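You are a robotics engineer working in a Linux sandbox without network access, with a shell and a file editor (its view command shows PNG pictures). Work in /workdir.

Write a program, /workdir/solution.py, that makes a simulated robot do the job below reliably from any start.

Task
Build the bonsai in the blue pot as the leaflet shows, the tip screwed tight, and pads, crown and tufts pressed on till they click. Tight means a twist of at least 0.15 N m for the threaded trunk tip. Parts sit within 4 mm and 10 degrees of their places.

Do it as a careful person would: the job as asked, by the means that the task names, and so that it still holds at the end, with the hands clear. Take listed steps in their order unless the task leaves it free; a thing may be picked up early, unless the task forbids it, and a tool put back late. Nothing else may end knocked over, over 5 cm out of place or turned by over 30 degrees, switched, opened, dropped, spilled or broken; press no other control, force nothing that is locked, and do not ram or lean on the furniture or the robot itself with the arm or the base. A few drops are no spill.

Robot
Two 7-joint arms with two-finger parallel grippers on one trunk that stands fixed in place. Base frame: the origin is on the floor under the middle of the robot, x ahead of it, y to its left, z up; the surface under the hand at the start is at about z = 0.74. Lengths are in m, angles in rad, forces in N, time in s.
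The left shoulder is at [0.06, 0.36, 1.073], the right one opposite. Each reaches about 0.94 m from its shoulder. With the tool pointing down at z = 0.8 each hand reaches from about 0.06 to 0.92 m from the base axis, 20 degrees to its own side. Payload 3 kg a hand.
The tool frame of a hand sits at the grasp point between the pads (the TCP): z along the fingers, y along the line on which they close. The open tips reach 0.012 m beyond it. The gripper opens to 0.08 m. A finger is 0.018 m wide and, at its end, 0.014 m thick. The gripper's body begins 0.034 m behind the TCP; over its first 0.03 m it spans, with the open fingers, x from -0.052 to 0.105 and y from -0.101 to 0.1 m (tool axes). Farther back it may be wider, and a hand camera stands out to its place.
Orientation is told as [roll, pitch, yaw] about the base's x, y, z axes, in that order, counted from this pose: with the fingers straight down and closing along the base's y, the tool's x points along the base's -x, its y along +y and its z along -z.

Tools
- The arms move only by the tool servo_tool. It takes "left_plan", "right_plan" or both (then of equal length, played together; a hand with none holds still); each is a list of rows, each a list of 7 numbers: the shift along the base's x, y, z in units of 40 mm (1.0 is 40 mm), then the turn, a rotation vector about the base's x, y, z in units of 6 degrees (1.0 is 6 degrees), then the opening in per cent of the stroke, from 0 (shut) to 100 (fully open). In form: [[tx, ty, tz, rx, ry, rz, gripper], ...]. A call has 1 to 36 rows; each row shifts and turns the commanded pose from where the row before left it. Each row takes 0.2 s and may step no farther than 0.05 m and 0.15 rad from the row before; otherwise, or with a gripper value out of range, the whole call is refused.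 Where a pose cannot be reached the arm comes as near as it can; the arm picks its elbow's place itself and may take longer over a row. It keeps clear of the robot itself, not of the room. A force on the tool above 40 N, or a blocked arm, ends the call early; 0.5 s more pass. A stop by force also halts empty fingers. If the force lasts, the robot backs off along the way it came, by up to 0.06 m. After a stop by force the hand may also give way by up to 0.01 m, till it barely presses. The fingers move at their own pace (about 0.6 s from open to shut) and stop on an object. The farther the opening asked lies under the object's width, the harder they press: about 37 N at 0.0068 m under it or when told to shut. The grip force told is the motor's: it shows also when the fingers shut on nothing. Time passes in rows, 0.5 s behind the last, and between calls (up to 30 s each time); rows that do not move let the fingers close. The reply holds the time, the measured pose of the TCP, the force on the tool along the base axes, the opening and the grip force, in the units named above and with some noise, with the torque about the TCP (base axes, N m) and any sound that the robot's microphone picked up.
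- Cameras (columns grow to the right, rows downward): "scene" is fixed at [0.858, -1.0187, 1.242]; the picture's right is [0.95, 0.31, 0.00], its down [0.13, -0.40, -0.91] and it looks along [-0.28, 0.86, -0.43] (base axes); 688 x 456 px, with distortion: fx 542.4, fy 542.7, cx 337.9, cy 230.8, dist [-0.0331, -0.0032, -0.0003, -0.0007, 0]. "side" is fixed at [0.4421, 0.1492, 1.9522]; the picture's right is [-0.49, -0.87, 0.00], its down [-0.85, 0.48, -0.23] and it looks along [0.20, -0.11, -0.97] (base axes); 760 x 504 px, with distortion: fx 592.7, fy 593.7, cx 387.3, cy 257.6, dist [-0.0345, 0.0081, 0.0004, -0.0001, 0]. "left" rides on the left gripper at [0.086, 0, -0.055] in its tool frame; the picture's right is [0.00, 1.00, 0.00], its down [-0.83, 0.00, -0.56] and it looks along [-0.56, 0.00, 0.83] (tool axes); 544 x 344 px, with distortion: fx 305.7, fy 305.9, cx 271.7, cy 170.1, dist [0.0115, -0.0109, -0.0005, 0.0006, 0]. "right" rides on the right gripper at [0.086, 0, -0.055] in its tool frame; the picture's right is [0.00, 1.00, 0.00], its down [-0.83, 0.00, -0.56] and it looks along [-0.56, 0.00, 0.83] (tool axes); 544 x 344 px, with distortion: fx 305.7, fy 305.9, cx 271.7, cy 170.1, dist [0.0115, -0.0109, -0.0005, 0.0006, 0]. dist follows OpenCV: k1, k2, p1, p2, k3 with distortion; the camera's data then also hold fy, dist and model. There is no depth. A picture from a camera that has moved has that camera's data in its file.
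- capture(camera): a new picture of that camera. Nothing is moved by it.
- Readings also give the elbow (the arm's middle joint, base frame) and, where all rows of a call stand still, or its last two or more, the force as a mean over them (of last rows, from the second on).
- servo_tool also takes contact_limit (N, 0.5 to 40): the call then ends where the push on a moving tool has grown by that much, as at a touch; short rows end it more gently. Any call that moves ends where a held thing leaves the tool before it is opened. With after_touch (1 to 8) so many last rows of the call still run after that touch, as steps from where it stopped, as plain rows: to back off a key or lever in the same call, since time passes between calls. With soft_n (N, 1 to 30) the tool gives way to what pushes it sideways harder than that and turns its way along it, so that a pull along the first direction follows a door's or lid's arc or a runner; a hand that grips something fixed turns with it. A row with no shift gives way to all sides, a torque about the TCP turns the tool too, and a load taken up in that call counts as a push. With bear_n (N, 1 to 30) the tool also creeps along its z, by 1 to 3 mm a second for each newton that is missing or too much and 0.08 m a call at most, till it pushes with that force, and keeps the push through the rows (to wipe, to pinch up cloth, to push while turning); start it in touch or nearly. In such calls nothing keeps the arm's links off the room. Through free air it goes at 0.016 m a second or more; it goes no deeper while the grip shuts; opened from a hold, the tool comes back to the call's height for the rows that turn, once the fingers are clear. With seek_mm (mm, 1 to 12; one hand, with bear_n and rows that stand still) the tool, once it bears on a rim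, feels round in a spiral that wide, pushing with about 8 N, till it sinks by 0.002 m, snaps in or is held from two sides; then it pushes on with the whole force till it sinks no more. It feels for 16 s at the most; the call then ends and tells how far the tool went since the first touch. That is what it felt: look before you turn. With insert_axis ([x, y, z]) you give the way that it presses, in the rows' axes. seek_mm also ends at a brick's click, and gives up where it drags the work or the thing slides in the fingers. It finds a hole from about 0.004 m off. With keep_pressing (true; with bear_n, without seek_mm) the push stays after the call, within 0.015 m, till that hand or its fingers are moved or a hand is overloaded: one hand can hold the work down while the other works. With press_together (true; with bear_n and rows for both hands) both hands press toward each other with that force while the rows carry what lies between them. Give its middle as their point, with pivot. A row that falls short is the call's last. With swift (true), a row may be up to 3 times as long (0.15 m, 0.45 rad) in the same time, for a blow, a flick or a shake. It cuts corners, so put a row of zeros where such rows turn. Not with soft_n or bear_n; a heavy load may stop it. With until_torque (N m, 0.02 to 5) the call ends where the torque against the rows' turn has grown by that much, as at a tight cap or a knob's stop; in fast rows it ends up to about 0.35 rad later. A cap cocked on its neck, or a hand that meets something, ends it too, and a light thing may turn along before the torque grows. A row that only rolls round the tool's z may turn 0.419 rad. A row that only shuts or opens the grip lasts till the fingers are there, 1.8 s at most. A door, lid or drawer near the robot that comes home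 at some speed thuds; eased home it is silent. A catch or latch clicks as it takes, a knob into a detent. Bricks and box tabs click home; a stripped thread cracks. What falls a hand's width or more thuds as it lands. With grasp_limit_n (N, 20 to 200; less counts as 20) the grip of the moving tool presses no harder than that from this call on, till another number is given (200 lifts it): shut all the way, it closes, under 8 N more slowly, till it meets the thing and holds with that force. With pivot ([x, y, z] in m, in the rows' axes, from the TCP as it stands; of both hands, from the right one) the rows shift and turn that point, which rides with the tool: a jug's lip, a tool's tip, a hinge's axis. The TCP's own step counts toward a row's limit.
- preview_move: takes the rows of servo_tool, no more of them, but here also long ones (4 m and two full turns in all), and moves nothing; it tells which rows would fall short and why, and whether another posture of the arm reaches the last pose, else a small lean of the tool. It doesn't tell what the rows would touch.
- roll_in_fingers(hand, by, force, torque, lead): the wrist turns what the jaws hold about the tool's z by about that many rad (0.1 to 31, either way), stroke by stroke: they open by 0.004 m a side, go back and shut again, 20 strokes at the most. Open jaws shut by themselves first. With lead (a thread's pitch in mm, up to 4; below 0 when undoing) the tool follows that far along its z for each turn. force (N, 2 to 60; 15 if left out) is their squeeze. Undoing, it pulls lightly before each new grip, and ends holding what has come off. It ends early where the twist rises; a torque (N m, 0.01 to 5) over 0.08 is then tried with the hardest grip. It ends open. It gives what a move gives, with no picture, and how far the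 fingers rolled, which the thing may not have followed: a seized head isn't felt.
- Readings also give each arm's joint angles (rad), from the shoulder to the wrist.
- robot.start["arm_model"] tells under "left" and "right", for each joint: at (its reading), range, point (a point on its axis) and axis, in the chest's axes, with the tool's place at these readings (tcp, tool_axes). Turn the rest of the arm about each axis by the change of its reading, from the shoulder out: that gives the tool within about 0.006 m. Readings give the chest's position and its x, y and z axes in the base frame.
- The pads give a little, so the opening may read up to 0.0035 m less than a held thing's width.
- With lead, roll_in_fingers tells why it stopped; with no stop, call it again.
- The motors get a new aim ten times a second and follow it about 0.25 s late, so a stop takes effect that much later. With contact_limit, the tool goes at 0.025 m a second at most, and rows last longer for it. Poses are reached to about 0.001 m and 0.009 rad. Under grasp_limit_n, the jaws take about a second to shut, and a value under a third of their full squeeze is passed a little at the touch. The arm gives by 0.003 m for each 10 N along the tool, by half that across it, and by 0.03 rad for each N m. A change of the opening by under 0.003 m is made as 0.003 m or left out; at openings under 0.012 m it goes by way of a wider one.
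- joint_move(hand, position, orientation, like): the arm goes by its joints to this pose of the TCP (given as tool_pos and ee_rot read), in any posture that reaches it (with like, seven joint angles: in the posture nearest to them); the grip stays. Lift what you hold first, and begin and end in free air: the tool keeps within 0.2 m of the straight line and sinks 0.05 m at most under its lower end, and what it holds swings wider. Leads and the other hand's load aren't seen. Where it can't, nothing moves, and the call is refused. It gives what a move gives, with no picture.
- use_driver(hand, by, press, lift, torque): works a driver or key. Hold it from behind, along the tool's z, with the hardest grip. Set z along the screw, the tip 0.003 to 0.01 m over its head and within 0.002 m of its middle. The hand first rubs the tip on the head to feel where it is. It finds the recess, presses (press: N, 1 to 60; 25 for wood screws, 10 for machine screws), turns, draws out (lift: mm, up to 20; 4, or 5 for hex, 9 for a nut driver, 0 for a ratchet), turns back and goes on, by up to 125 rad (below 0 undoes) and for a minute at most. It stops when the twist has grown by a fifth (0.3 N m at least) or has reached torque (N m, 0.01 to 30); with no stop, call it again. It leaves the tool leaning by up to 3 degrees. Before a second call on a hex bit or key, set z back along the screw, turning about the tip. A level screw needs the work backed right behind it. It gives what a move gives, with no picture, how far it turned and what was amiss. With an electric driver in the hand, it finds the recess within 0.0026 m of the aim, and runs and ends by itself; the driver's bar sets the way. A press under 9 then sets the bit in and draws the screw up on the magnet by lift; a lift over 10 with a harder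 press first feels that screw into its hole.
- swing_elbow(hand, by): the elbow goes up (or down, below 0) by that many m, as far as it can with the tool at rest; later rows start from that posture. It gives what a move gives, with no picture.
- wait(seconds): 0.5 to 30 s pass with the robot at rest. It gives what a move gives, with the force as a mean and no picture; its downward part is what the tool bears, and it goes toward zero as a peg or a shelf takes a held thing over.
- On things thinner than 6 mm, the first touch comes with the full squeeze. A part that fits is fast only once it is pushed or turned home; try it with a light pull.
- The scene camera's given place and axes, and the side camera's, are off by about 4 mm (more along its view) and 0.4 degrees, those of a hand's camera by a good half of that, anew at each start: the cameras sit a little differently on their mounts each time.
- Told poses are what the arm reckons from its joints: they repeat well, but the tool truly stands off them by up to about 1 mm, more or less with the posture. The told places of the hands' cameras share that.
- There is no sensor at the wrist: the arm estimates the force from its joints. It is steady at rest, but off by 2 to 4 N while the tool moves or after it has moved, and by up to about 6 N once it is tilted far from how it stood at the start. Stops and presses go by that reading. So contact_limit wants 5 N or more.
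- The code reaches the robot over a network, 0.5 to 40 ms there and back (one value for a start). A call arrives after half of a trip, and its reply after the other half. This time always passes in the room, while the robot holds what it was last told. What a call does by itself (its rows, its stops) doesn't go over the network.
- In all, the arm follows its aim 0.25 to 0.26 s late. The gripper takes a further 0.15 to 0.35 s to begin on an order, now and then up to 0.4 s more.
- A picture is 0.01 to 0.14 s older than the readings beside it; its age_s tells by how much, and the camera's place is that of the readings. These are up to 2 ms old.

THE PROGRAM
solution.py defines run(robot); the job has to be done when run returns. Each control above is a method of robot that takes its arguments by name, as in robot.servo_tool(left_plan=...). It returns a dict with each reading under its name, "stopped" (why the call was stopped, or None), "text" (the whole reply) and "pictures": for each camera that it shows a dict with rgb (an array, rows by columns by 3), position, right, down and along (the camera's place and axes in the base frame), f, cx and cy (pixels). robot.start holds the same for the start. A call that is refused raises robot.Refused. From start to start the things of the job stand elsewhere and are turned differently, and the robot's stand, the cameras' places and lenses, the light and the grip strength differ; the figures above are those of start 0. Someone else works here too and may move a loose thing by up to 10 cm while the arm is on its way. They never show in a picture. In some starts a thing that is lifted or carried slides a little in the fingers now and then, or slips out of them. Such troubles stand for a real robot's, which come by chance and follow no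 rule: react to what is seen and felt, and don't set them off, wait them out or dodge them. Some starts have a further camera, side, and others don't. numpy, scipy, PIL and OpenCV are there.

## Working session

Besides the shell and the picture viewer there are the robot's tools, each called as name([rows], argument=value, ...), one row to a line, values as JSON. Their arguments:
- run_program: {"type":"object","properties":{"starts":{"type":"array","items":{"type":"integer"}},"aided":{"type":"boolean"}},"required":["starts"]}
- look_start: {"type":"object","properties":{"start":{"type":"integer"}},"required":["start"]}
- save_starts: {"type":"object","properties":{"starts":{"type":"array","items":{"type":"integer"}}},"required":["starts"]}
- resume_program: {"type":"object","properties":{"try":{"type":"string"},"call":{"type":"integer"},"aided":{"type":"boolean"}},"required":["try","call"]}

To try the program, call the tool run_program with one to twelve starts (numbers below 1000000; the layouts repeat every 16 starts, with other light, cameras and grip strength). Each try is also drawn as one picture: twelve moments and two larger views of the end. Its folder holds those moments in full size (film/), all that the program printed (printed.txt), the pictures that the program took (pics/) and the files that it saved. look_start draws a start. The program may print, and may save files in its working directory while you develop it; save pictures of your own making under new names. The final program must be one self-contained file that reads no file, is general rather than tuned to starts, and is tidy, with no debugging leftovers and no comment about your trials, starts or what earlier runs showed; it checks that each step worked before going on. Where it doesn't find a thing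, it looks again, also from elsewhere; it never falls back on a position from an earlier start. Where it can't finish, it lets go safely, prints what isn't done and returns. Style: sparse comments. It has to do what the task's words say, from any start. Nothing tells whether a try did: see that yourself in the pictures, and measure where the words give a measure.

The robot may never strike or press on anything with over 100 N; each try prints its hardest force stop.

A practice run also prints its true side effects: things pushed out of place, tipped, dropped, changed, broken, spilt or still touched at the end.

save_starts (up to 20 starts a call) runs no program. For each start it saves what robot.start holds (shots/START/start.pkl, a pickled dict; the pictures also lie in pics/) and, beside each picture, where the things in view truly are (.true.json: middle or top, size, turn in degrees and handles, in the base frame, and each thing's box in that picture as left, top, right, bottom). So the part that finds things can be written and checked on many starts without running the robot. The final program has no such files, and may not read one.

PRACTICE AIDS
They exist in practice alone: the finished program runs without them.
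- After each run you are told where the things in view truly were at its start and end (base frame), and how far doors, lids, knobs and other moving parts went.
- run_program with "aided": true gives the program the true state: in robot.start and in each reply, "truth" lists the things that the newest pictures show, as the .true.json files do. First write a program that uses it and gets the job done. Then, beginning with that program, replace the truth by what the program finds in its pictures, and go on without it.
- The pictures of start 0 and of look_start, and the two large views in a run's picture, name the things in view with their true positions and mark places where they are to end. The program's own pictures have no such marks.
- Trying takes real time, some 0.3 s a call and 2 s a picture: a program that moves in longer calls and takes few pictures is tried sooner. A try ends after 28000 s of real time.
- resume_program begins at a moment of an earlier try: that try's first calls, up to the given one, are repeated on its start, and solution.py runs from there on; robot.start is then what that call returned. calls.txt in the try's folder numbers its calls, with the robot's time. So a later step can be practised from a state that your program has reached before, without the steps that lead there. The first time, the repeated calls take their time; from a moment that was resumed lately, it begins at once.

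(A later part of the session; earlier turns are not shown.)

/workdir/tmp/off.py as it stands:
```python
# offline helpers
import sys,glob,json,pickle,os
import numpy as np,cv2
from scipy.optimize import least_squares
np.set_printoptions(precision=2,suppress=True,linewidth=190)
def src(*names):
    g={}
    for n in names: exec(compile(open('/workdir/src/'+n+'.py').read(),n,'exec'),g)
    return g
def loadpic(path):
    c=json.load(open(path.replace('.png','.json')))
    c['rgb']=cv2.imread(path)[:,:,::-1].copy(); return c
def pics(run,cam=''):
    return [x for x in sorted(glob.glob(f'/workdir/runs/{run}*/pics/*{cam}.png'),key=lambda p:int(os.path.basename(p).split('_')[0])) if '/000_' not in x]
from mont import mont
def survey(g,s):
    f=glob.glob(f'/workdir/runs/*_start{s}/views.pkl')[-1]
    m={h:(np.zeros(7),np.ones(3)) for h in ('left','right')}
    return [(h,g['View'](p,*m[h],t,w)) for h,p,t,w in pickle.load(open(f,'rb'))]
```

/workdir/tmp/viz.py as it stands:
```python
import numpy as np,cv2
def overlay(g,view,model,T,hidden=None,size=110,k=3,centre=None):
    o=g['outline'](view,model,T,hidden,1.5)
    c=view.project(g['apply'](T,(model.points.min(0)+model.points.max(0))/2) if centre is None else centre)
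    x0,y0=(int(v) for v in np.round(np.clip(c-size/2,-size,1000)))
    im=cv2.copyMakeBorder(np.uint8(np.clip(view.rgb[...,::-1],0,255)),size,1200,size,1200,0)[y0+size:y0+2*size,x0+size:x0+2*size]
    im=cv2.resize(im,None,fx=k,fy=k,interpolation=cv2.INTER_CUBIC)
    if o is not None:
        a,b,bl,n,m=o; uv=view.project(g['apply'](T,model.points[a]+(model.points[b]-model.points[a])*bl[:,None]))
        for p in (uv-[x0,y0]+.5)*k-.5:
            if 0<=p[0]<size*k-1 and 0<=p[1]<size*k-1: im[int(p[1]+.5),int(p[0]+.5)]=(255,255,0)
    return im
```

```bash
cd /workdir && cat src/g_bench.py src/h_plan.py
```

```text
# ---------------------------------------------------------------- what is known of the bench

STAGE = (0.5, 0.0)


class Bench:
    def __init__(self):
        self.floor, self.pot = TABLE_HEIGHT, None
        self.table = self.leaflet = self.board = None
        self.fixtures = self.reserved = np.zeros((0, 4))
        self.loose, self.built = [], []

    def on_board(self, xy, margin=0.0):
        return self.board is not None and cv2.pointPolygonTest(
            np.float32(self.board), tuple(map(float, xy)), True) > -margin

    def floor_at(self, xy):
        return self.floor + BOARD_HEIGHT * self.on_board(xy)

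    def parts(self, kind):
        """The loose parts of a kind, the nearest to the pot first."""
        return sorted((part for part in self.loose if part.kind == kind), key=self.distance)

    def distance(self, part):
        return norm(part.T[:2, 3] - self.pot[:2, 3])

    def balls(self, without=(), built=None, pot=None):
        """All obstacles but the given loose parts; `built` and `pot` look ahead to a later state."""
        pot = self.pot if pot is None else pot
        parts = [placed(part.T, BALLS[part.kind]) for part in self.loose if part not in without]
        if pot is not None:
            parts += [placed(pot @ step.seat, BALLS[step.kind]) for step in built or self.built]
            parts.append(placed(pot, POT_BALLS))
        return np.vstack([self.fixtures, *parts])

    def swept(self, goal):
        """The room that the pot takes on its way to the goal."""
        way = difference(goal, self.pot)
        return np.vstack([placed(nudged(self.pot, way * t), POT_BALLS[POT_BALLS[:, 2] < MOSS * MM + 0.001])
                          for t in np.linspace(0, 1, int(norm(way[:3]) / 0.02) + 3)])

    def in_way(self, balls):
        return [part for part in self.loose if ball_gap([placed(part.T, BALLS[part.kind])], balls)[0] < 0.005]

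    def pot_spots(self, around, radii):
        """Poses round about to which the pot can slide; first those with little in the way, and toward the robot."""
        spots = []
        for radius, way, yaw in product(radii, np.radians([0, 30, -30, 60, -60, 90, -90]), np.radians([0, 20, -20])):
            T = nudged(around, np.r_[-radius * yawed(way)[:, 0], UP * yaw])
            swept = self.swept(T)
            outline = swept[(swept[:, 2] < self.floor + 0.02)]
            if not any(self.on_board(p[:2], 0.002) for p in outline[::2]) and ball_gap([outline], self.fixtures)[0] > -0.002:
                spots.append((len(self.in_way(swept)) + abs(way) + abs(yaw) + 20 * radius, T))
        return [T for _, T in sorted(spots, key=lambda spot: spot[0])]

    def pot_model(self, only=None):
        """The pot with all that is built, or `only` one step's part in its own frame; the rest just hides things."""
        stack = sum(step.kind in SECTIONS for step in self.built)
        pieces = tray_pieces()
        if not any(step.kind == "tip" for step in self.built):
            pieces += rod_pieces(min(STUMP_TOP + SECTION_PITCH * stack, ROD_TOP - 1))
        if only:
            pieces = [(BLANK, points) for _, points in pieces]
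        for step in self.built:
            shown = step is only if only else step.kind in SECTIONS
            swell = 1 if shown or step.kind in SECTIONS else 1.08
            pieces += [(material if shown else BLANK, points * swell + step.seat[:3, 3] / MM)
                       for material, points in part_pieces(step.kind)]
        return Model([(material, points - (only.seat[:3, 3] / MM if only else 0)) for material, points in pieces])

    def hidden(self, view, pot=False):
        """The mask of the hand, the leaflet and, if asked, the pot."""
        bodies = []
        if self.leaflet is not None:
            bodies.append(np.vstack([self.leaflet, self.leaflet * [1, 1, 0] + UP * self.floor]))
        if pot:
            x, y = POT_HALF
            bodies += [apply(self.pot, box(-x, x, -y, y, 0, RIM_TOP) * MM), *self.pot_model().bodies(self.pot)]
        return view.mask(bodies)

    def map_fixtures(self, views):
        leaflet = find_leaflet(views, np.random.default_rng(0))
        self.leaflet = self.leaflet if leaflet is None else leaflet
        hidden = [self.hidden(view) for view in views]
        self.table = find_table(views, hidden)
        self.board = find_board(Grid(*self.table), views, hidden)
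        self.map_obstacles()

    def map_obstacles(self):
        balls = [np.zeros((0, 4))]
        if self.leaflet is not None:
            sides = [spaced(self.leaflet[i:i + 2], 0.014) for i in (0, 2)]
            lines = [*zip(*sides), *((p, [*p[:2], self.floor]) for side in sides for p in side)]
            behind = unit((self.leaflet[1] - self.leaflet[0]) * [1, 1, 0]) * 0.006
            balls += [balls_at(spaced(line, 0.014) + behind, 0.008) for line in lines]
        if self.board is not None:
            corners = np.c_[self.board, np.full(4, self.floor + BOARD_HEIGHT - 0.003)]
            balls.append(balls_at(spaced([*corners, corners[0]], 0.006), 0.0035))
            balls += [balls_at(spaced([p, p + corners[3] - corners[0]], 0.013), 0.003) for p in spaced(corners[:2], 0.013)]
        self.fixtures = np.vstack(balls)

    def find_pot(self, views):
        hidden = [self.hidden(view) for view in views]
        rough = find_pot(Grid(*self.table), views, hidden)
        starts = [] if rough is None else [shifted(rough, UP * (self.floor - rough[2, 3])) @ pose(yawed(flip))
                                           for flip in (0, np.pi)]
        fits = []
        for T in starts + [self.pot] * (self.pot is not None):
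            near, masks = best_views(views, hidden, T[:3, 3], 4)
            fits.append(fit_pose(self.pot_model(), T, near, doubt(0.006, 0.001, 0.002, 0.06), (8, 6, 4, 3), masks))
        fits = [fit for fit in fits if fit.share(RIM) > 0.3]
        if fits:
            self.pot = max(fits, key=lambda fit: fit.share(IN_MOSS, STEEL, BARK, DISC)).T
        return bool(fits)

    def find_parts(self, views, wanted):
        low, high = self.table
        hidden = [self.hidden(view, pot=True) for view in views]
        known, self.loose = self.loose, []
        for new in find_parts(Grid(low - 0.005, high - 0.01), views, hidden, self.floor_at, wanted):
            part = next((old for old in known if old.kind == new.kind and old not in self.loose
                         and norm(old.T[:2, 3] - new.T[:2, 3]) < 0.025), new)
            part.T = new.T
            self.loose.append(part)

    def free_spots(self, part, tilt):
        """Poses with that tilt on the bare table: roomy, and near the middle where both hands reach."""
        grid = Grid(*self.table)
        last = np.array(grid.xy.shape[:2]) - 1
        free = np.pad(np.ones(last - 1, np.uint8), 1)
        cells = np.int32(np.clip((np.vstack([self.balls([part]), self.reserved])[:, :2] - grid.low) / CELL, 0, last))
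        free[cells[:, 0], cells[:, 1]] = 0
        room = cv2.distanceTransform(free, cv2.DIST_L2, 5) * CELL
        places = grid.xy[::6, ::6].reshape(-1, 2)
        under_tree = ramp(np.linalg.norm(places - apply(self.pot, np.r_[ROD, 0] * MM)[:2], axis=1), 0.24, 0.16)
        spots = []
        for yaw in np.arange(12) * np.pi / 6:
            T = grounded(part.kind, pose(yawed(yaw) @ turn([0, tilt, 0])), self.floor)
            points = apply(T, MODELS[part.kind].points[::5])
            cells = np.int32(np.clip((places[:, None] + points[:, :2] - grid.low) / CELL, 0, last))
            least = room[cells[..., 0], cells[..., 1]].min(1)
            merit = np.minimum(least, 0.05) - 0.1 * (np.linalg.norm(places - STAGE, axis=1) + under_tree)
            merit[least < 0.02] = -np.inf
            for _ in range(4):
                if np.isfinite(merit.max()):
                    place = places[merit.argmax()]
                    spots += [shifted(T, [*place, 0]) @ pose(yawed(spin)) for spin in (0, np.pi)[:1 + (tilt > 0)]]
                    merit[np.linalg.norm(places - place, axis=1) < 0.06] = -np.inf
        return np.reshape(spots, (-1, 4, 4))


# ---------------------------------------------------------------- choosing how to carry a part

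# the height on a part's axis at which the pads close, and its width there, in mm
GRIPS = {"large rock": (19, 36), "medium rock": (15, 28.5), "small rock": (13, 22.5), "tuft": (9, 28), "pad": (9, 51.5),
         "crown": (11, 57.5), "tip": (9, 26.5), "red": (14, 41), "yellow": (14, 37.5), "blue": (14, 35),
         "white": (14, 32), "orange": (14, 29.5)}
COLLAR_WIDTH, ROD_WIDTH = 0.013, 0.009
PLAY_TO_PICK, PLAY_TO_LEAVE = 0.009, 0.005
HIGH, LOW = 0.11, 0.045  # heights to look from
LEANS = (0, -15, 15, -28, 28, -41)
YAWS = np.array([pose(yawed(yaw)) for yaw in np.radians(np.arange(0, 360, 10))])


def grip_point(kind):
    height = GRIPS[kind][0]
    foot, top = np.array(SECTIONS[kind][:2])[:, :2] if kind in SECTIONS else np.zeros((2, 2))
    return np.r_[foot + (top - foot) * height / SECTION_HEIGHT, height] * MM


class Hold:
    """A part's pose in the tool frame, its width there, and how far above its seat the hand has to let it go."""

    def __init__(self, cost, T, width, drop=0.0):
        self.cost, self.T, self.width, self.drop = cost, T, width, drop


def holds_at(point, width, turns, leans, touches):
    """Holds of a point; `touches` are where it meets the pads, as the tool's x and z in mm."""
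    for lean, (x, z), (cost, R) in product(leans, touches, turns):
        R = turn([0, np.radians(lean), 0]) @ DOWNWARD @ R
        yield Hold(cost + abs(lean) / 90 + (abs(x) + z - 2.5) / 12, pose(R, np.array([x, 0, z]) * MM - R @ point), width)


def round_holds(kind, rough):
    leans = [0, *(s * lean for lean in (8, 15, 22, 29, 36, 43, 55, 65, 75, 85, 95, 105, 115) for s in (-1, 1))]
    turns = [(0.0, np.eye(3))] + [(1.0, turn([roll, 0, 0])) for roll in (-0.2, 0.2) if rough]
    return holds_at(grip_point(kind), GRIPS[kind][1] * MM, turns, leans, [(0, 2.5), (0, 5), (0, 7.5), (-4, 8), (4, 8)])


def askew_holds():
    """Holds of the lying tip at any turn of the hand, even end to end."""
    for T in YAWS:
        R = T[:3, :3] @ turn([0, TIP_LEAN, 0])
        middle, span = UP * 0.013, MODELS["tip"].points @ R[1]
        middle = middle + R[1] * ((span.min() + span.max()) / 2 - middle @ R[1])
        yield from holds_at(middle, np.ptp(span), [(0.6 + 2 * abs(R[1, 2]), R)], (*LEANS, -35, -47),
                            [(0, 2.5), (0, 5), (0, 8)])


def section_holds(kind, rough):
    # a slanted trunk tips in jaws that close along its slant
    slants = np.abs(YAWS[:, 1, :2] @ np.subtract(*SECTIONS[kind][:2])[:2])
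    turns = [(0.1 * slant + (slant > 1.8), T[:3, :3]) for slant, T in zip(slants, YAWS) if rough or slant < 1.8]
    groups = [(holds_at(grip_point(kind), GRIPS[kind][1] * MM, turns, LEANS, [(0, 2.5), (0, 5), (0, 8), (0, 11)]),
               twig_balls(kind))]
    for nodes in SECTIONS[kind][3] if rough else ():
        collar = np.r_[nodes[-1][:2], PEG_FOOT - 1.5] * MM
        groups.append((holds_at(collar, COLLAR_WIDTH, [(1.5, T[:3, :3]) for T in YAWS], LEANS, [(0, 7)]), BALLS[kind]))
    for group, body in groups:
        for hold in group:
            tools = np.array([shifted(inverse(hold.T), UP * rise) for rise in (0, 0.012, 0.03)])
            if hand_gap(tools, hold.width + PLAY_TO_PICK, body).min() > 0.0025:
                yield hold


def drop_of(hold, entry):
    """How far a section is above its seat when the rod through it comes near the hand."""
    depths = np.arange(0.03, entry, 0.003)
    tools = np.array([shifted(inverse(hold.T), -UP * depth) for depth in depths]).reshape(-1, 4, 4)
    blocked = depths[hand_gap(tools, OPEN, balls_at([0, 0, 0], 0.0055)) < 0.002]
    return entry - blocked[0] + 0.003 if len(blocked) else 0.0


@cache
def holds(kind, entry=None):
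    """The ways to hold a part for a seat with that entry, or else just to move it aside; the best first."""
    options = list((section_holds if kind in SECTIONS else round_holds)(kind, entry is None))
    options += askew_holds() if kind == "tip" and entry is None else []
    for hold in options if entry and kind in SECTIONS else ():
        hold.drop = drop_of(hold, entry)
        hold.cost += hold.drop / 0.05
    return sorted(options, key=lambda hold: hold.cost)


def pot_holds():
    turns = [(0.2 * (k % 2), yawed(k * np.pi / 2)) for k in range(4)]
    options = holds_at(np.r_[ROD, ROD_TOP - 11] * MM, ROD_WIDTH, turns, (0, -15, 15, -28), [(0, 2.5)])
    return sorted(options, key=lambda hold: hold.cost)


def equivalents(kind, T):
    """The poses that a part cannot be told from."""
    if kind in SECTIONS:
        return T[None]
    spins = YAWS if tilt_of(T) < 0.5 else np.vstack([YAWS, YAWS @ pose(yawed(np.radians(5)))])
    return pose(yawed(heading(T[:3, 2])) @ turn([0, tilt_of(T), 0]), T[:3, 3]) @ spins


class Visit:
    """Poses of a part, at one of which the hand is to take or leave it among these obstacles."""

    def __init__(self, poses, balls, floor, play=PLAY_TO_PICK, entry=0.0):
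        self.poses, self.balls, self.floor, self.play, self.entry = poses, balls, floor, play, entry

    def costs(self, hand, hold):
        tools = pose(None, UP * hold.drop * (self.entry > 0)) @ self.poses @ inverse(hold.T)
        return hand.rate(tools, hold.width + self.play, self.balls, self.floor, HIGH + max(self.entry - hold.drop, 0))


class Plan:
    """A hand, its hold, and the part's poses at the first and the last visit."""

    def __init__(self, cost, hand, hold, poses):
        self.cost, self.hand, self.hold, self.start, self.goal = cost, hand, hold, poses[0], poses[-1]


def plan_carry(hands, options, *visits, enough=0.0):
    """The cheapest hand and hold that serve all the visits (or any that cost less than `enough`), or None."""
    best, least = None, np.inf
    for hold, hand in product(options, hands):
        if hold.cost > least - 0.1 or least < enough:
            break
        total, poses = hold.cost, []
        for visit in visits:
            costs = visit.costs(hand, hold)
            total += costs.min()
            poses.append(visit.poses[costs.argmin()])
            if total >= least:
                break
        else:
            best, least = Plan(total, hand, hold, poses), total
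    return best
```

```bash
cd /workdir && sed -n 1,270p src/i_job.py
```

```text
# ---------------------------------------------------------------- the job

SURVEY = [(0.40, 0.42, -22), (0.58, 0.42, -18), (0.62, 0.42, 12), (0.62, 0.24, 12), (0.62, 0.08, -15), (0.40, 0.10, -22)]
SURVEY_HEIGHT = 0.34
NEAR_POT = 0.3
AWKWARD = 2.0  # a plan's cost above which shifting the pot is worth while
POT_LEEWAY = 0.04
THREAD_LEAD, THREAD_TURN, TIGHT = 1.5, 27, 0.18  # mm, rad, N m
ATTEMPTS = 4


class Builder:
    def __init__(self, robot):
        readings = dict(robot.start)
        self.hands = [Hand(robot, name, readings) for name in HANDS]
        self.bench, self.steps = Bench(), leaflet_steps()
        self.pot_home = None
        for hand in self.hands:
            hand.off_limits = self.other(hand).parked_balls()

    # -- getting about

    def other(self, hand):
        return self.hands[hand is self.hands[0]]

    def park(self, hand):
        if norm(difference(hand.tool, hand.home)) > 0.02:
            hand.travel(hand.home, self.bench.balls(), self.bench.floor)

    def move(self, hand, goal):
        self.park(self.other(hand))
        hand.travel(goal, self.bench.balls(), self.bench.floor)
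        hand.check_load()

    # -- looking

    def survey(self):
        views = {hand: [] for hand in self.hands}
        for hand in self.hands:
            hand.opening = OPEN
            for x, y, pitch in SURVEY:
                self.move(hand, facing((x, hand.side * y, self.bench.floor + SURVEY_HEIGHT), 0, pitch))
                views[hand].append(hand.look())
            hand.gain[:] = 1 / table_colour(views[hand])
        return sum(views.values(), [])

    def look_round(self, hand, point, distance, count):
        """Pictures of a point from reachable poses that differ as much as they can."""
        bench, sight = self.bench, apply(hand.camera, UP * distance)
        tools = [facing((0, 0, 0), yaw, pitch) for yaw in range(0, 360, 20) for pitch in (-35, -15, 10)]
        tools = np.array([shifted(T, point - apply(T, sight)) for T in tools])
        tools = tools[hand.rate(tools, OPEN, bench.balls() + [0, 0, 0, 0.015], bench.floor + 0.1, 0) < 0.6]
        chosen = []
        while len(chosen) < min(count, len(tools)):
            chosen.append(max(tools, key=lambda T: min(norm(difference(T, U)[3:]) for U in chosen or tools[:1])))
        views = []
        for T in sorted(chosen, key=lambda T: hand.chain.solve(T[None])[0][0, 6]):
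            self.move(hand, T)
            views.append(hand.look())
        return views

    def calibrate(self, survey):
        """Learns how the hand cameras really sit, from pictures of the pot and of the fingers."""
        bench, mounts = self.bench, [hand.mount for hand in self.hands]
        views = sum((self.look_round(hand, apply(bench.pot, UP * 0.1), 0.235, 4) for hand in self.hands[::-1]), [])
        views += [view for view in survey if view.inside(view.project(bench.pot[:3, 3]), 30)]
        model, hidden, pot = bench.pot_model(), [bench.hidden(view) for view in views], bench.pot
        for fingers in (False, True):
            pot = fit_pose(model, pot, views, doubt(0.005, 0.003, 0.003, 0.05), (8, 8, 6, 4, 3, 2), hidden, mounts, fingers).T
        if sum(fit_pose(model, pot, [view], np.full(6, 1e-4), (2,), [mask]).belied(0.4)
               for view, mask in zip(views, hidden)) > 1:
            for mount in mounts:
                mount[:] = 0
            raise Trouble("the pot moved while it was looked at")
        bench.floor = pot[2, 3]
        bench.pot = self.pot_home = pose(yawed(heading(pot[:3, 0])), pot[:3, 3])

    def take_stock(self):
        """Finds the pot and all loose parts afresh."""
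        bench, views = self.bench, self.survey()
        bench.map_fixtures(views)
        if not bench.find_pot(views):
            raise Trouble("the pot was not found")
        if self.pot_home is None:
            self.calibrate(views)
        bench.find_parts(views, {step.kind for step in self.steps if step not in bench.built})

    def refit_part(self, part, views):
        T, lying = part.T, tilt_of(part.T) > 0.1
        if part.kind in SECTIONS or lying:
            spread = doubt(0.004, 0.003, 0.06, 0.1)
        else:
            spread = doubt(0.004, 0.0005, 0.005, 0.001)
        fit = fit_pose(MODELS[part.kind], T, views, spread, (10, 6, 4, 3), [self.bench.hidden(v, pot=True) for v in views])
        if fit.belied(0.25 if part.kind in HOLLOWS else 0.45):
            raise Trouble(f"the {part.kind} is not where it was")
        part.T = fit.T if part.kind in SECTIONS else untwisted(fit.T, T)

    def refit_pot(self, views):
        bench = self.bench
        fit = fit_pose(bench.pot_model(), bench.pot, views, doubt(0.0015, 0.0004, 0.001, 0.015), (8, 5, 3, 2),
                       [bench.hidden(view) for view in views])
        if fit.latest > 80 and fit.belied(0.42):
            raise Trouble("the pot is not where it was")
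        bench.pot = pose(yawed(heading(fit.T[:3, 0])), [*fit.T[:2, 3], bench.floor])
        return fit.T

    def refit_built(self, step, pot, views, height=0.0007):
        return fit_pose(self.bench.pot_model(step), pot @ step.seat, views, doubt(0.0007, height, 0.006, 0.03),
                        (8, 5, 3, 2), [self.bench.hidden(view) for view in views])

    def refit_seat(self, step, views):
        """The pose of a step's seat as these pictures show it."""
        pot = self.refit_pot(views)
        if step.on is not None:
            pot = self.refit_built(step.on, pot, views).T @ inverse(step.on.seat)
        return pot @ step.seat

    @staticmethod
    def fit_held(hand, start, view):
        kind = hand.part.kind
        spread = [0.003, 0.001, 0.003, 0.02, 0.08, 0.02] if kind in SECTIONS else [0.003, 0.001, 0.003, 0.01, 0.05, 0.01]
        fit = fit_pose(MODELS[kind], start, [view.from_tool()], np.array(spread), (14, 10, 6, 4, 3))
        if fit.belied(0.4):
            raise Trouble(f"the {kind} has shifted in the fingers")
        return fit.T if kind in SECTIONS else untwisted(fit.T, start)

    def gauge_rock(self, hand):
        """A rock shows best between the fingers; the table that it still stands on tells its distance."""
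        hand.seen = self.fit_held(hand, hand.hold, hand.look())
        at, up = hand.seen[:3, 3], hand.tool[2, :3]
        sight = at - hand.camera[:3, 3]
        hand.hold[:3, 3] = at + sight * (up @ (hand.hold[:3, 3] - at)) / (up @ sight)

    def refit_hold(self, hand, view):
        """Corrects the held part's pose; a round part's uneven outline only tells how far it has slid."""
        seen = self.fit_held(hand, hand.seen, view)
        if hand.part.kind in SECTIONS:
            hand.hold = hand.seen = seen
        elif norm(difference(seen, hand.seen)[:3]) > 0.0023:
            hand.hold, hand.seen = seen @ inverse(hand.seen) @ hand.hold, seen
        view.load = hand.part.kind, hand.hold

    # -- planning

    def ahead(self, part, step):
        """The obstacles as they will be when the step's turn comes."""
        bench, index = self.bench, self.steps.index(step)
        gone = {step.kind for step in self.steps[len(bench.built):index]} - {step.kind for step in self.steps[index:]}
        return bench.balls([part] + [other for other in bench.loose if other.kind in gone], self.steps[:index])

    def at_part(self, part, balls):
        return Visit(equivalents(part.kind, part.T), balls, self.bench.floor)

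    def at_seat(self, step, balls, pot=None):
        seat = (self.bench.pot if pot is None else pot) @ step.seat
        return Visit(equivalents(step.kind, seat), balls, self.bench.floor, PLAY_TO_LEAVE, step.entry)

    def plan(self, part, step, enough=0.0):
        balls = self.ahead(part, step)
        return plan_carry(self.hands, holds(part.kind, step.entry), self.at_part(part, balls), self.at_seat(step, balls),
                          enough=enough)

    def plan_alone(self, part, pot=None, enough=0.0):
        """How to pick a part up if no other lay about."""
        balls = self.bench.balls(self.bench.loose, pot=pot)
        return plan_carry(self.hands, holds(part.kind), self.at_part(part, balls), enough=enough)

    def serves(self, pot, thing):
        """Whether a part can be picked up, or a step's seat be reached with ease, with the pot standing so."""
        if isinstance(thing, Part):
            return self.plan_alone(thing, pot, enough=9) is not None
        balls = self.bench.balls(self.bench.loose, self.steps[:self.steps.index(thing)], pot)
        plan = plan_carry(self.hands, holds(thing.kind, thing.entry), self.at_seat(thing, balls, pot), enough=AWKWARD)
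        return plan is not None and plan.cost < AWKWARD

    def first_serving(self, pots, things):
        for pot in pots:
            failed = next((thing for thing in things if not self.serves(pot, thing)), None)
            if failed is None:
                return pot
            things = [failed] + [thing for thing in things if thing is not failed]
        return None

    # -- carrying

    def take(self, part, plan):
        """Picks the part up; False where the closer look shows that the plan won't do."""
        hand, hold, bench, views = plan.hand, plan.hold, self.bench, []
        part.T, hand.opening = plan.start, hold.width + PLAY_TO_PICK
        self.move(hand, shifted(part.T @ inverse(hold.T), UP * HIGH))
        for height in (LOW, 0.03):
            views.append(hand.look())
            self.refit_part(part, views)
            tool = part.T @ inverse(hold.T)
            if not hand.clears(tool, bench.balls([part]), bench.floor):
                return False
            hand.settle(shifted(tool, UP * height))
        if hand.feel(tool) > 0.003:
            raise Trouble(f"the fingers met something beside the {part.kind}")
        hand.settle(tool)
        hand.jaws(0)
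        if not min(hold.width, GRIPS[part.kind][1] * MM) - 0.009 < hand.width < hold.width + 0.003:
            hand.jaws(hold.width + PLAY_TO_PICK)
            raise Trouble(f"the grip missed the {part.kind}")
        hand.part, hand.hold, hand.gripped = part, inverse(hand.tool) @ part.T, hand.width
        hand.hold[1, 3] = hold.T[1, 3]
        bench.loose.remove(part)
        hand.seen = hand.hold
        if part.kind in HOLLOWS:
            self.gauge_rock(hand)
        hand.rise(0.04, 0.008)
        hand.check_load()
        return True

    @staticmethod
    def let_go(hand):
        hand.jaws(hand.width + PLAY_TO_LEAVE + 0.003)
        hand.part = None

    def set_down(self, hand, goal):
        part, tool = hand.part, goal @ inverse(hand.hold)
        self.move(hand, shifted(tool, UP * LOW))
        hand.feel(shifted(tool, -UP * 0.001))
        part.T = grounded(part.kind, hand.tool @ hand.hold, self.bench.floor)
        self.bench.loose.append(part)
        self.let_go(hand)
        hand.rise(LOW, 0.01)

    def move_aside(self, part, step=None):
        """Takes a part to a free spot, given a step to one from which it can go to its seat; tells whether it did."""
        bench, kind, balls = self.bench, part.kind, self.bench.balls([part])
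        tilt = tilt_of(part.T) * (tilt_of(part.T) > 1.2)
        spots = Visit(bench.free_spots(part, tilt), balls, bench.floor, PLAY_TO_LEAVE)
        plan = len(spots.poses) and plan_carry(self.hands, holds(kind), self.at_part(part, balls), spots)
        if plan and step:
            served = spots.poses[np.isfinite(spots.costs(plan.hand, plan.hold))]
            later = self.ahead(part, step)
            starts = Visit(np.vstack([equivalents(kind, T)[:36:9] for T in served]), later, bench.floor)
            onward = plan_carry(self.hands, holds(kind, step.entry), starts, self.at_seat(step, later))
            if onward:
                spots.poses = equivalents(kind, onward.start)
                plan = plan_carry(self.hands, holds(kind), self.at_part(part, balls), spots) or plan
            elif norm(plan.goal[:2, 3] - part.T[:2, 3]) < 0.12:
                return False
        if plan and self.take(part, plan):
            self.set_down(plan.hand, plan.goal)
            if tilt or kind in SECTIONS:
                self.take_stock()
        return bool(plan)

    def free_up(self, part, step):
        """Moves the part to a better spot, or else a neighbour out of its way; tells whether it did."""
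        if self.move_aside(part, step):
            return True
        plan = self.plan_alone(part)
        for other in self.bench.loose[:] if plan else ():
            visit = Visit(plan.start[None], placed(other.T, BALLS[other.kind]), self.bench.floor)
            if other is not part and np.isinf(visit.costs(plan.hand, plan.hold)[0]) and self.move_aside(other):
                return True
        return False

    def shift_pot(self, goal):
        """Clears the way, lifts the bare pot a little by its rod and sets it down at the goal."""
        bench, swept = self.bench, self.bench.swept(goal)
        bench.reserved = np.vstack([bench.reserved, swept])
        for _ in range(8):
            if not any(map(self.move_aside, bench.in_way(swept))):
```

```bash
cd /workdir && sed -n 271,520p src/i_job.py
```

```text
                break
        plan = plan_carry(self.hands, pot_holds(), *(Visit(T[None], bench.fixtures, bench.floor) for T in (bench.pot, goal)))
        if bench.in_way(swept) or not plan:
            return
        hand, hold = plan.hand, inverse(plan.hold.T)
        hand.opening = 0.03
        self.move(hand, shifted(bench.pot @ hold, UP * LOW))
        self.refit_pot([hand.look()])
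        hand.settle(shifted(bench.pot @ hold, UP * LOW))
        hand.feel(bench.pot @ hold)
        hand.jaws(0)
        if not 0.003 < hand.width < ROD_WIDTH + 0.002:
            raise Trouble("the grip missed the pot's rod")
        hand.rise(0.008, CREEP)
        way, start = difference(goal, bench.pot), bench.pot
        hand.follow(*((shifted(nudged(start, way * t) @ hold, UP * 0.008), SLOW) for t in np.linspace(0.1, 1, 10)),
                    (goal @ hold, CREEP))
        bench.pot = nudged(goal, difference(hand.tool, goal @ hold) * [1, 1, 0, 0, 0, 1])
        hand.jaws(0.03)
        hand.rise(LOW, 0.01)
        self.refit_pot([hand.look()])

    def place_pot(self):
        """Shifts the bare pot where it bars a part or has a seat out of reach; it ends close to where it stood."""
        bench = self.bench
        for part in [part for part in bench.loose if bench.distance(part) < NEAR_POT]:
            if not self.serves(bench.pot, part):
                spot = self.first_serving(bench.pot_spots(bench.pot, (POT_LEEWAY, 0.08, 0.12)), [part])
                if spot is not None:
                    self.shift_pot(spot)
                    for _ in range(3):
                        if bench.distance(part) > NEAR_POT or part.T[0, 3] < bench.pot[0, 3] or not self.free_up(part, None):
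                            break
        near_home = norm(bench.pot[:3, 3] - self.pot_home[:3, 3]) < POT_LEEWAY + 0.004
        stay = bench.pot if near_home else self.pot_home
        things = [step for step in self.steps if step.kind not in SECTIONS] + [
            part for part in bench.loose if bench.distance(part) < NEAR_POT and part.T[0, 3] > bench.pot[0, 3] - 0.05]
        spot = self.first_serving([stay], things)
        if spot is None:
            spot = self.first_serving(bench.pot_spots(self.pot_home, (POT_LEEWAY,)), things)
        spot = stay if spot is None else spot
        if spot is not bench.pot:
            self.shift_pot(spot)
        bench.reserved = bench.reserved[:0]

    def make_room(self):
        """Moves aside the parts that the growing tree would hem in."""
        bench = self.bench
        for step in {step.kind: step for step in self.steps[len(bench.built) + 1:]}.values():
            for part in bench.parts(step.kind):
                for _ in range(4):
                    if part not in bench.loose or self.plan(part, step, enough=9) or not self.free_up(part, step):
                        break

    def fetch(self, step):
        """Picks up a part for the step, moving it or its neighbours aside where one grasp won't do."""
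        for _ in range(6):
            parts = self.bench.parts(step.kind)[:3]
            if not parts:
                raise Trouble(f"no {step.kind} was found")
            part, plan = next(((part, plan) for part in parts for plan in [self.plan(part, step)] if plan), (None, None))
            if plan and self.take(part, plan):
                return plan
            if not plan and not any(self.free_up(part, step) for part in parts):
                break
        raise Trouble(f"no grasp takes the {step.kind} to its place")

    # -- assembling

    def bring(self, step, plan):
        """Takes the held part to just above its entry; returns the part's pose when seated."""
        hand, views = plan.hand, []
        offset = inverse(self.bench.pot @ step.seat) @ plan.goal
        self.move(hand, shifted(plan.goal @ inverse(hand.hold), UP * (step.entry + HIGH)))
        for height in (LOW, 0.014):
            views.append(hand.look())
            self.refit_hold(hand, views[-1])
            goal = self.refit_seat(step, views) @ offset
            hand.settle(shifted(goal @ inverse(hand.hold), UP * (step.entry + height)))
        return goal

    @staticmethod
    def lower(hand, goal, by):
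        """Lowers the held part till it touches or is `by` above the goal; returns its height above the goal."""
        if height_over(hand, goal) > by:
            hand.feel(shifted(hand.aim, UP * (by - height_over(hand, goal))))
        hand.check_load()
        return height_over(hand, goal)

    def seat_rock(self, hand, step, goal):
        across = yawed(heading(hand.tool[:3, 1]) + np.pi / 2)
        for offset in np.vstack([[0, 0, 0], ring(0, 0, 0, 1.8, 4)[[0, 2, 1, 3]], ring(0, 0, 0, 3.2, 8),
                                 ring(0, 0, 0, 5, 12)]) * MM:
            hand.settle(shifted(goal @ inverse(hand.hold), across @ offset + UP * (step.entry + 0.005)))
            if self.lower(hand, goal, -0.003) < 0.003:
                return
            hand.rise(0.004)
        raise Trouble(f"the {step.name} did not find its hollow")

    def press_on(self, hand, step, goal):
        hand.clicked = False
        self.lower(hand, goal, -0.002)
        for force in (19, 24, 29):
            if not hand.clicked:
                hand.press(force, seek=6 * (height_over(hand, goal) > 0.004))
        if not hand.clicked:
            raise Trouble(f"the {step.name} did not click")

    def thread(self, hand, step, goal, drop):
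        depth = drop or -0.002
        for _ in range(3):
            if self.lower(hand, goal, depth) < drop + 0.003:
                return
            hand.press(9, seek=3)
        raise Trouble(f"the {step.name} did not slide down the rod")

    def stand_tip(self, hand, step, goal):
        if self.lower(hand, goal, 0.003) > step.entry - 0.0025:
            hand.press(8, seek=3)
        if height_over(hand, goal) > step.entry - 0.0025:
            raise Trouble("the tip did not find the stud")

    def screw_tip(self, step):
        bench, opening = self.bench, 0.04
        tools = shifted(bench.pot @ step.seat, UP * 0.004) @ YAWS @ inverse(pose(DOWNWARD, UP * 0.017))
        costs = [hand.rate(tools, opening + 0.005, bench.balls(), bench.floor, HIGH) for hand in self.hands]
        hand, cost = min(zip(self.hands, costs), key=lambda pair: np.sort(pair[1])[:18].clip(0, 3).sum())
        tool = tools[cost.argmin()]
        hand.opening = opening
        self.move(hand, shifted(tool, UP * LOW))
        tool[:2, 3] = self.refit_seat(step, [hand.look()])[:2, 3]
        hand.settle(shifted(tool, UP * 0.03))
        hand.feel(tool)
        hand.settle(tool)
        hand.jaws(0)
        if not 0.02 < hand.width < 0.029:
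            bench.built.remove(step)
            raise Trouble("the tip is not on the stud")
        turned = 0.0
        for squeeze in (26, 26, 35, 50, 50):
            for _ in range(3):
                reply = hand.note(hand.robot.roll_in_fingers(hand=hand.name, by=max(THREAD_TURN + 3 - turned, 8),
                                                             lead=THREAD_LEAD, torque=TIGHT + 0.04))
                turned += reply["fingers rolled"]
                if reply["stopped"] or turned > THREAD_TURN:
                    break
            stops = 0
            for torque in (TIGHT + 0.1, TIGHT, TIGHT, TIGHT):
                if stops < 2:
                    hand.jaws(opening)
                    hand.turn_wrist(hand.chain.range[6].mean())
                    stops += hand.twist(torque, squeeze)
            hand.opening = opening
            hand.play([np.zeros(6)], grasp_limit_n=200)
            hand.turn_wrist(hand.chain.range[6].mean())
            if stops == 2:
                hand.rise(LOW)
                return hand
        raise Trouble("the tip did not get tight")

    def place(self, step):
        plan = self.fetch(step)
        hand, goal = plan.hand, self.bring(step, plan)
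        if step.kind in HOLLOWS:
            self.seat_rock(hand, step, goal)
        elif step.kind in SECTIONS:
            self.thread(hand, step, goal, plan.hold.drop)
        elif step.kind == "tip":
            self.stand_tip(hand, step, goal)
        else:
            self.press_on(hand, step, goal)
        self.let_go(hand)
        self.bench.built.append(step)
        hand.rise(max(step.entry - height_over(hand, goal), 0) + LOW, 0.01)
        return hand

    def confirm(self, hand, step):
        views = [hand.look()]
        self.refit_built(step, self.refit_pot(views), views, height=0.004)

    def do(self, step):
        hand = None if step in self.bench.built else self.place(step)
        if step.kind == "tip":
            hand = self.screw_tip(step)
        if hand:
            self.confirm(hand, step)

    def free_hands(self):
        """Backs both hands out and lays down what they still hold."""
        bench = self.bench
        for hand in self.hands:
            if hand.lost:
                hand.part = None
            if not hand.part and not hand.opening:
                hand.opening = max(hand.width + 0.01, 0.03)
                hand.play([np.zeros(6)], grasp_limit_n=200)
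            if hand.tool[2, 3] < bench.floor + 0.26:
                hand.rise(bench.floor + 0.26 - hand.tool[2, 3])
            if hand.part:
                part = hand.part
                spots = np.vstack([bench.free_spots(part, tilt) for tilt in {0.0, tilt_of(part.T) * (tilt_of(part.T) > 1.2)}])
                costs = hand.rate(spots @ inverse(hand.hold), hand.width + 0.01, bench.balls(), bench.floor, LOW)
                try:
                    self.set_down(hand, spots[costs.argmin()])
                except Trouble:
                    hand.feel(shifted(hand.tool, UP * (bench.floor + 0.012 - hand.tool[2, 3])))
                    self.let_go(hand)
                    hand.rise(0.25)

    def attempt(self, step, fresh):
        """Tries a step till it is done, taking stock after each trouble; tells whether it is."""
        for _ in range(ATTEMPTS):
            try:
                if not fresh:
                    self.free_hands()
                    self.take_stock()
                    if not self.bench.built:
                        self.place_pot()
                    self.make_room()
                self.do(step)
                return True
            except Exception as trouble:
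                print(f"{step.name}: {trouble}")
                fresh = False
        return False

    def build(self):
        done = 0
        while done < len(self.steps) and self.attempt(self.steps[done], fresh=done > 0):
            done += 1
        try:
            self.free_hands()
            for hand in self.hands:
                self.park(hand)
        except Exception as trouble:
            print(f"While withdrawing: {trouble}")
        missing = [step.name for step in self.steps[done:]]
        print("Not done: " + ", ".join(missing) if missing else "The bonsai is built.")


def height_over(hand, goal):
    return (hand.tool @ hand.hold)[2, 3] - goal[2, 3]


def run(robot):
    Builder(robot).build()
```

```bash
cd /workdir && ls runs | tail -12 && ls runs/034_start95 && cat tmp/tr.sh && cat tmp/ov.py && ls shots | tr '\n' ' ' && tmp/tr.sh 034_start95 3 | cut -c1-220 | head -50
```

```text
030_start79
031_start71
032_start71
033_start71
034_start80
034_start82
034_start84
034_start85
034_start86
034_start87
034_start88
034_start95
bench.pkl
calls.txt
dev.pkl
film
film.png
log.txt
pics
printed.txt
solution.py
#!/bin/bash
# tr.sh run [n]: context of troubles
grep -B${2:-5} '^!!!' /workdir/runs/$1/log.txt | grep -v '^--' | sed 's/; the commanded pose is now the measured one//; s/| heard None //; s/  */ /g' | cut -c1-${3:-230} | grep -v 'Not done\|is built'
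# ov.py size k cols run [tag:]n ... : overlay the last fit (with that tag) that ends with view n
from off import *
from viz import overlay
g=src('a_base','b_models','c_view','d_arm','e_hand','f_find','g_bench','h_plan'); globals().update(g)
def views(run):
    D=pickle.load(open(glob.glob(f'/workdir/runs/{run}*/dev.pkl')[-1],'rb')); P=pics(run); V=D['views']
    P=P[len(P)-len(V):]
    def get(n):
        h,meta,*rest=V[n]; meta=dict(meta); meta['rgb']=cv2.imread(P[n-1])[:,:,::-1]; v=View(meta,*rest); v.n=n; return v
    return get,D['fits']
def model(pts,pieces):
    m=Model.__new__(Model); m.points,m.pieces=pts.astype(float),pieces; return m
if __name__=='__main__':
  ims=[];lab=[]; size=int(sys.argv[1]); k=int(sys.argv[2]); cols=int(sys.argv[3])
  for a in sys.argv[4:]:
    if 'start' in a: get,fits=views(a); continue
    t,_,n=a.rpartition(':'); n=int(n); v=get(n)
    if t=='raw': ims.append(np.uint8(v.rgb[...,::-1])); lab.append(a); continue
    tag,ns,pts,pieces,start,T=[f for f in fits if f[1][-1]==n and (not t or f[0]==t)][-1]
    v=v.from_tool() if tag=='held' else v
    if size: ims.append(overlay(g,v,model(pts,pieces),T,None,size,k,apply(T,[0,0,.015])))
    else: ims.append(overlay(g,v,model(pts,pieces),T,None,544,k,v.camera[:3,3]+v.rays([[272,272]])[0])[:344*k])
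    lab.append(f'{tag} {n}')
  mont(ims,cols,labels=lab)
0 1 10 11 12 13 14 15 2 3 4 5 6 7 8 9 [506|105|c281] elbow 3 right [-0.2, -0.85, -0.19, 2.77, -0.15, 1.22, -0.27] [-0.2, -0.85, -0.19, 2.77, -0.15, 1.22, -0.28]
[510|105|c283] part [65] [-0.2 0.3 1.7]mm [ 0.6 0.6 -0.9]deg share 0.69 n238 last 0.69 n238
[513|105|c287] part [65, 66] [ 0.3 -0. -0.6]mm [0. 0.1 0.2]deg share 0.77 n511 last 0.85 n274
!!! red section: the fingers met something beside the red
[570|117|c322] elbow 3 right [-0.17, -0.86, -0.22, 2.77, -0.17, 1.23, -0.26] [-0.17, -0.86, -0.22, 2.77, -0.18, 1.23, -0.26]
[573|117|c324] part [79] [-0.6 0.2 1.6]mm [ 0.7 0.8 -0.7]deg share 0.71 n241 last 0.71 n241
[575|117|c326] part [79, 80] [0.2 0.2 0.1]mm [-0.1 0.2 0. ]deg share 0.76 n520 last 0.86 n276
!!! red section: the fingers met something beside the red
[617|128|c359] plan red left cost 1.99 lean -41 w 41 at [ 0. 0. 11.] drop 33 from [442.4 271.7 769.8] z[-0.59, -0.32, -0.74] h-153.1 to [662.5 37.8 818.3] z[0.0, -0.65, -0.76] h-89.9
[635|129|c363] part [93] [0.1 0.5 1.6]mm [ 0.8 0.7 -1. ]deg share 0.69 n236 last 0.69 n236
[638|129|c367] part [93, 94] [-0.1 0. 0. ]mm [0.1 0.1 0.2]deg share 0.75 n513 last 0.80 n275
!!! red section: the fingers met something beside the red
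[675|140|c396] plan red left cost 1.97 lean -41 w 41 at [ 0. 0. 11.] drop 33 from [442.7 272.1 770.5] z[-0.6, -0.31, -0.73] h-154.4 to [662.5 37.9 818.7] z[0.0, -0.65, -0.76] h-89.9
[693|140|c399] part [107] [-0.4 0.4 1.4]mm [ 1. 1. -1.]deg share 0.69 n231 last 0.69 n231
[694|140|c401] part [107, 108] [ 0.2 -0. -0.1]mm [-0.1 -0. 0.2]deg share 0.78 n502 last 0.85 n272
!!! red section: the fingers met something beside the red
[707|141|c408] elbow 3 left [-0.23, -0.86, -0.17, 2.77, -0.13, 1.22, -0.3] [-0.23, -0.85, -0.16, 2.77, -0.13, 1.22, -0.3]
```

View /workdir/start0/pics/000_side.png

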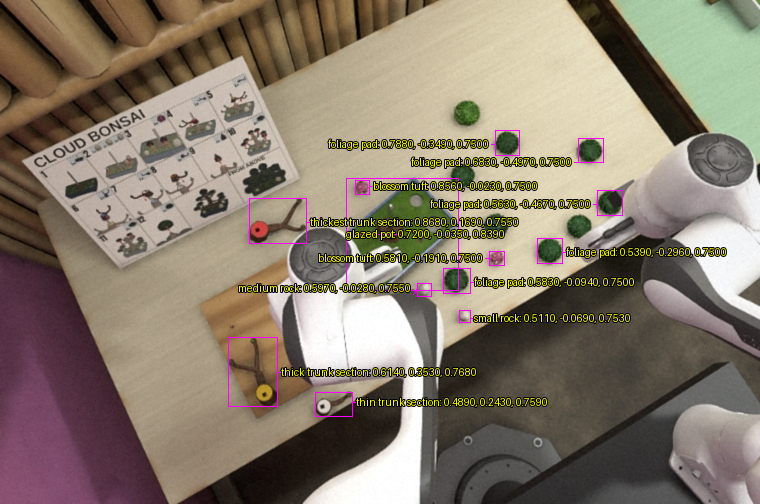

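```bash
cd /workdir/tmp && cat off.py mont.py | head -60; python3 ov.py 0 1 2 034_start95 raw:1 raw:2 raw:6 raw:65 raw:66 raw:5
```

```text
# offline helpers
import sys,glob,json,pickle,os
import numpy as np,cv2
from scipy.optimize import least_squares
np.set_printoptions(precision=2,suppress=True,linewidth=190)
def src(*names):
    g={}
    for n in names: exec(compile(open('/workdir/src/'+n+'.py').read(),n,'exec'),g)
    return g
def loadpic(path):
    c=json.load(open(path.replace('.png','.json')))
    c['rgb']=cv2.imread(path)[:,:,::-1].copy(); return c
def pics(run,cam=''):
    return [x for x in sorted(glob.glob(f'/workdir/runs/{run}*/pics/*{cam}.png'),key=lambda p:int(os.path.basename(p).split('_')[0])) if '/000_' not in x]
from mont import mont
def survey(g,s):
    f=glob.glob(f'/workdir/runs/*_start{s}/views.pkl')[-1]
    m={h:(np.zeros(7),np.ones(3)) for h in ('left','right')}
    return [(h,g['View'](p,*m[h],t,w)) for h,p,t,w in pickle.load(open(f,'rb'))]
import cv2,numpy as np,glob,sys,os
def mont(ims,cols,out='/workdir/tmp/a.png',labels=None):
    h=max(i.shape[0] for i in ims);w=max(i.shape[1] for i in ims)
    rows=(len(ims)+cols-1)//cols
    o=np.zeros((rows*h,cols*w,3),np.uint8)
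    for k,i in enumerate(ims):
        i=i.copy()
        if labels: cv2.putText(i,str(labels[k]),(3,14),0,0.5,(255,255,0),1)
        o[k//cols*h:k//cols*h+i.shape[0],k%cols*w:k%cols*w+i.shape[1]]=i
    cv2.imwrite(out,o)
if __name__=='__main__':
    d=sys.argv[1]; a,b=int(sys.argv[2]),int(sys.argv[3]); cols=int(sys.argv[4]); k=float(sys.argv[5]) if len(sys.argv)>5 else 1
    f=[x for x in sorted(glob.glob(d+'/pics/*.png')) if '000_' not in x][a:b]
    ims=[cv2.imread(x) for x in f]
    if len(sys.argv)>6:
        x0,y0,x1,y1=map(int,sys.argv[6].split(',')); ims=[i[y0:y1,x0:x1] for i in ims]
    ims=[cv2.resize(i,None,fx=k,fy=k,interpolation=cv2.INTER_CUBIC if k>1 else cv2.INTER_AREA) for i in ims]
    mont(ims,cols,labels=[os.path.basename(x)[:-4] for x in f])
```

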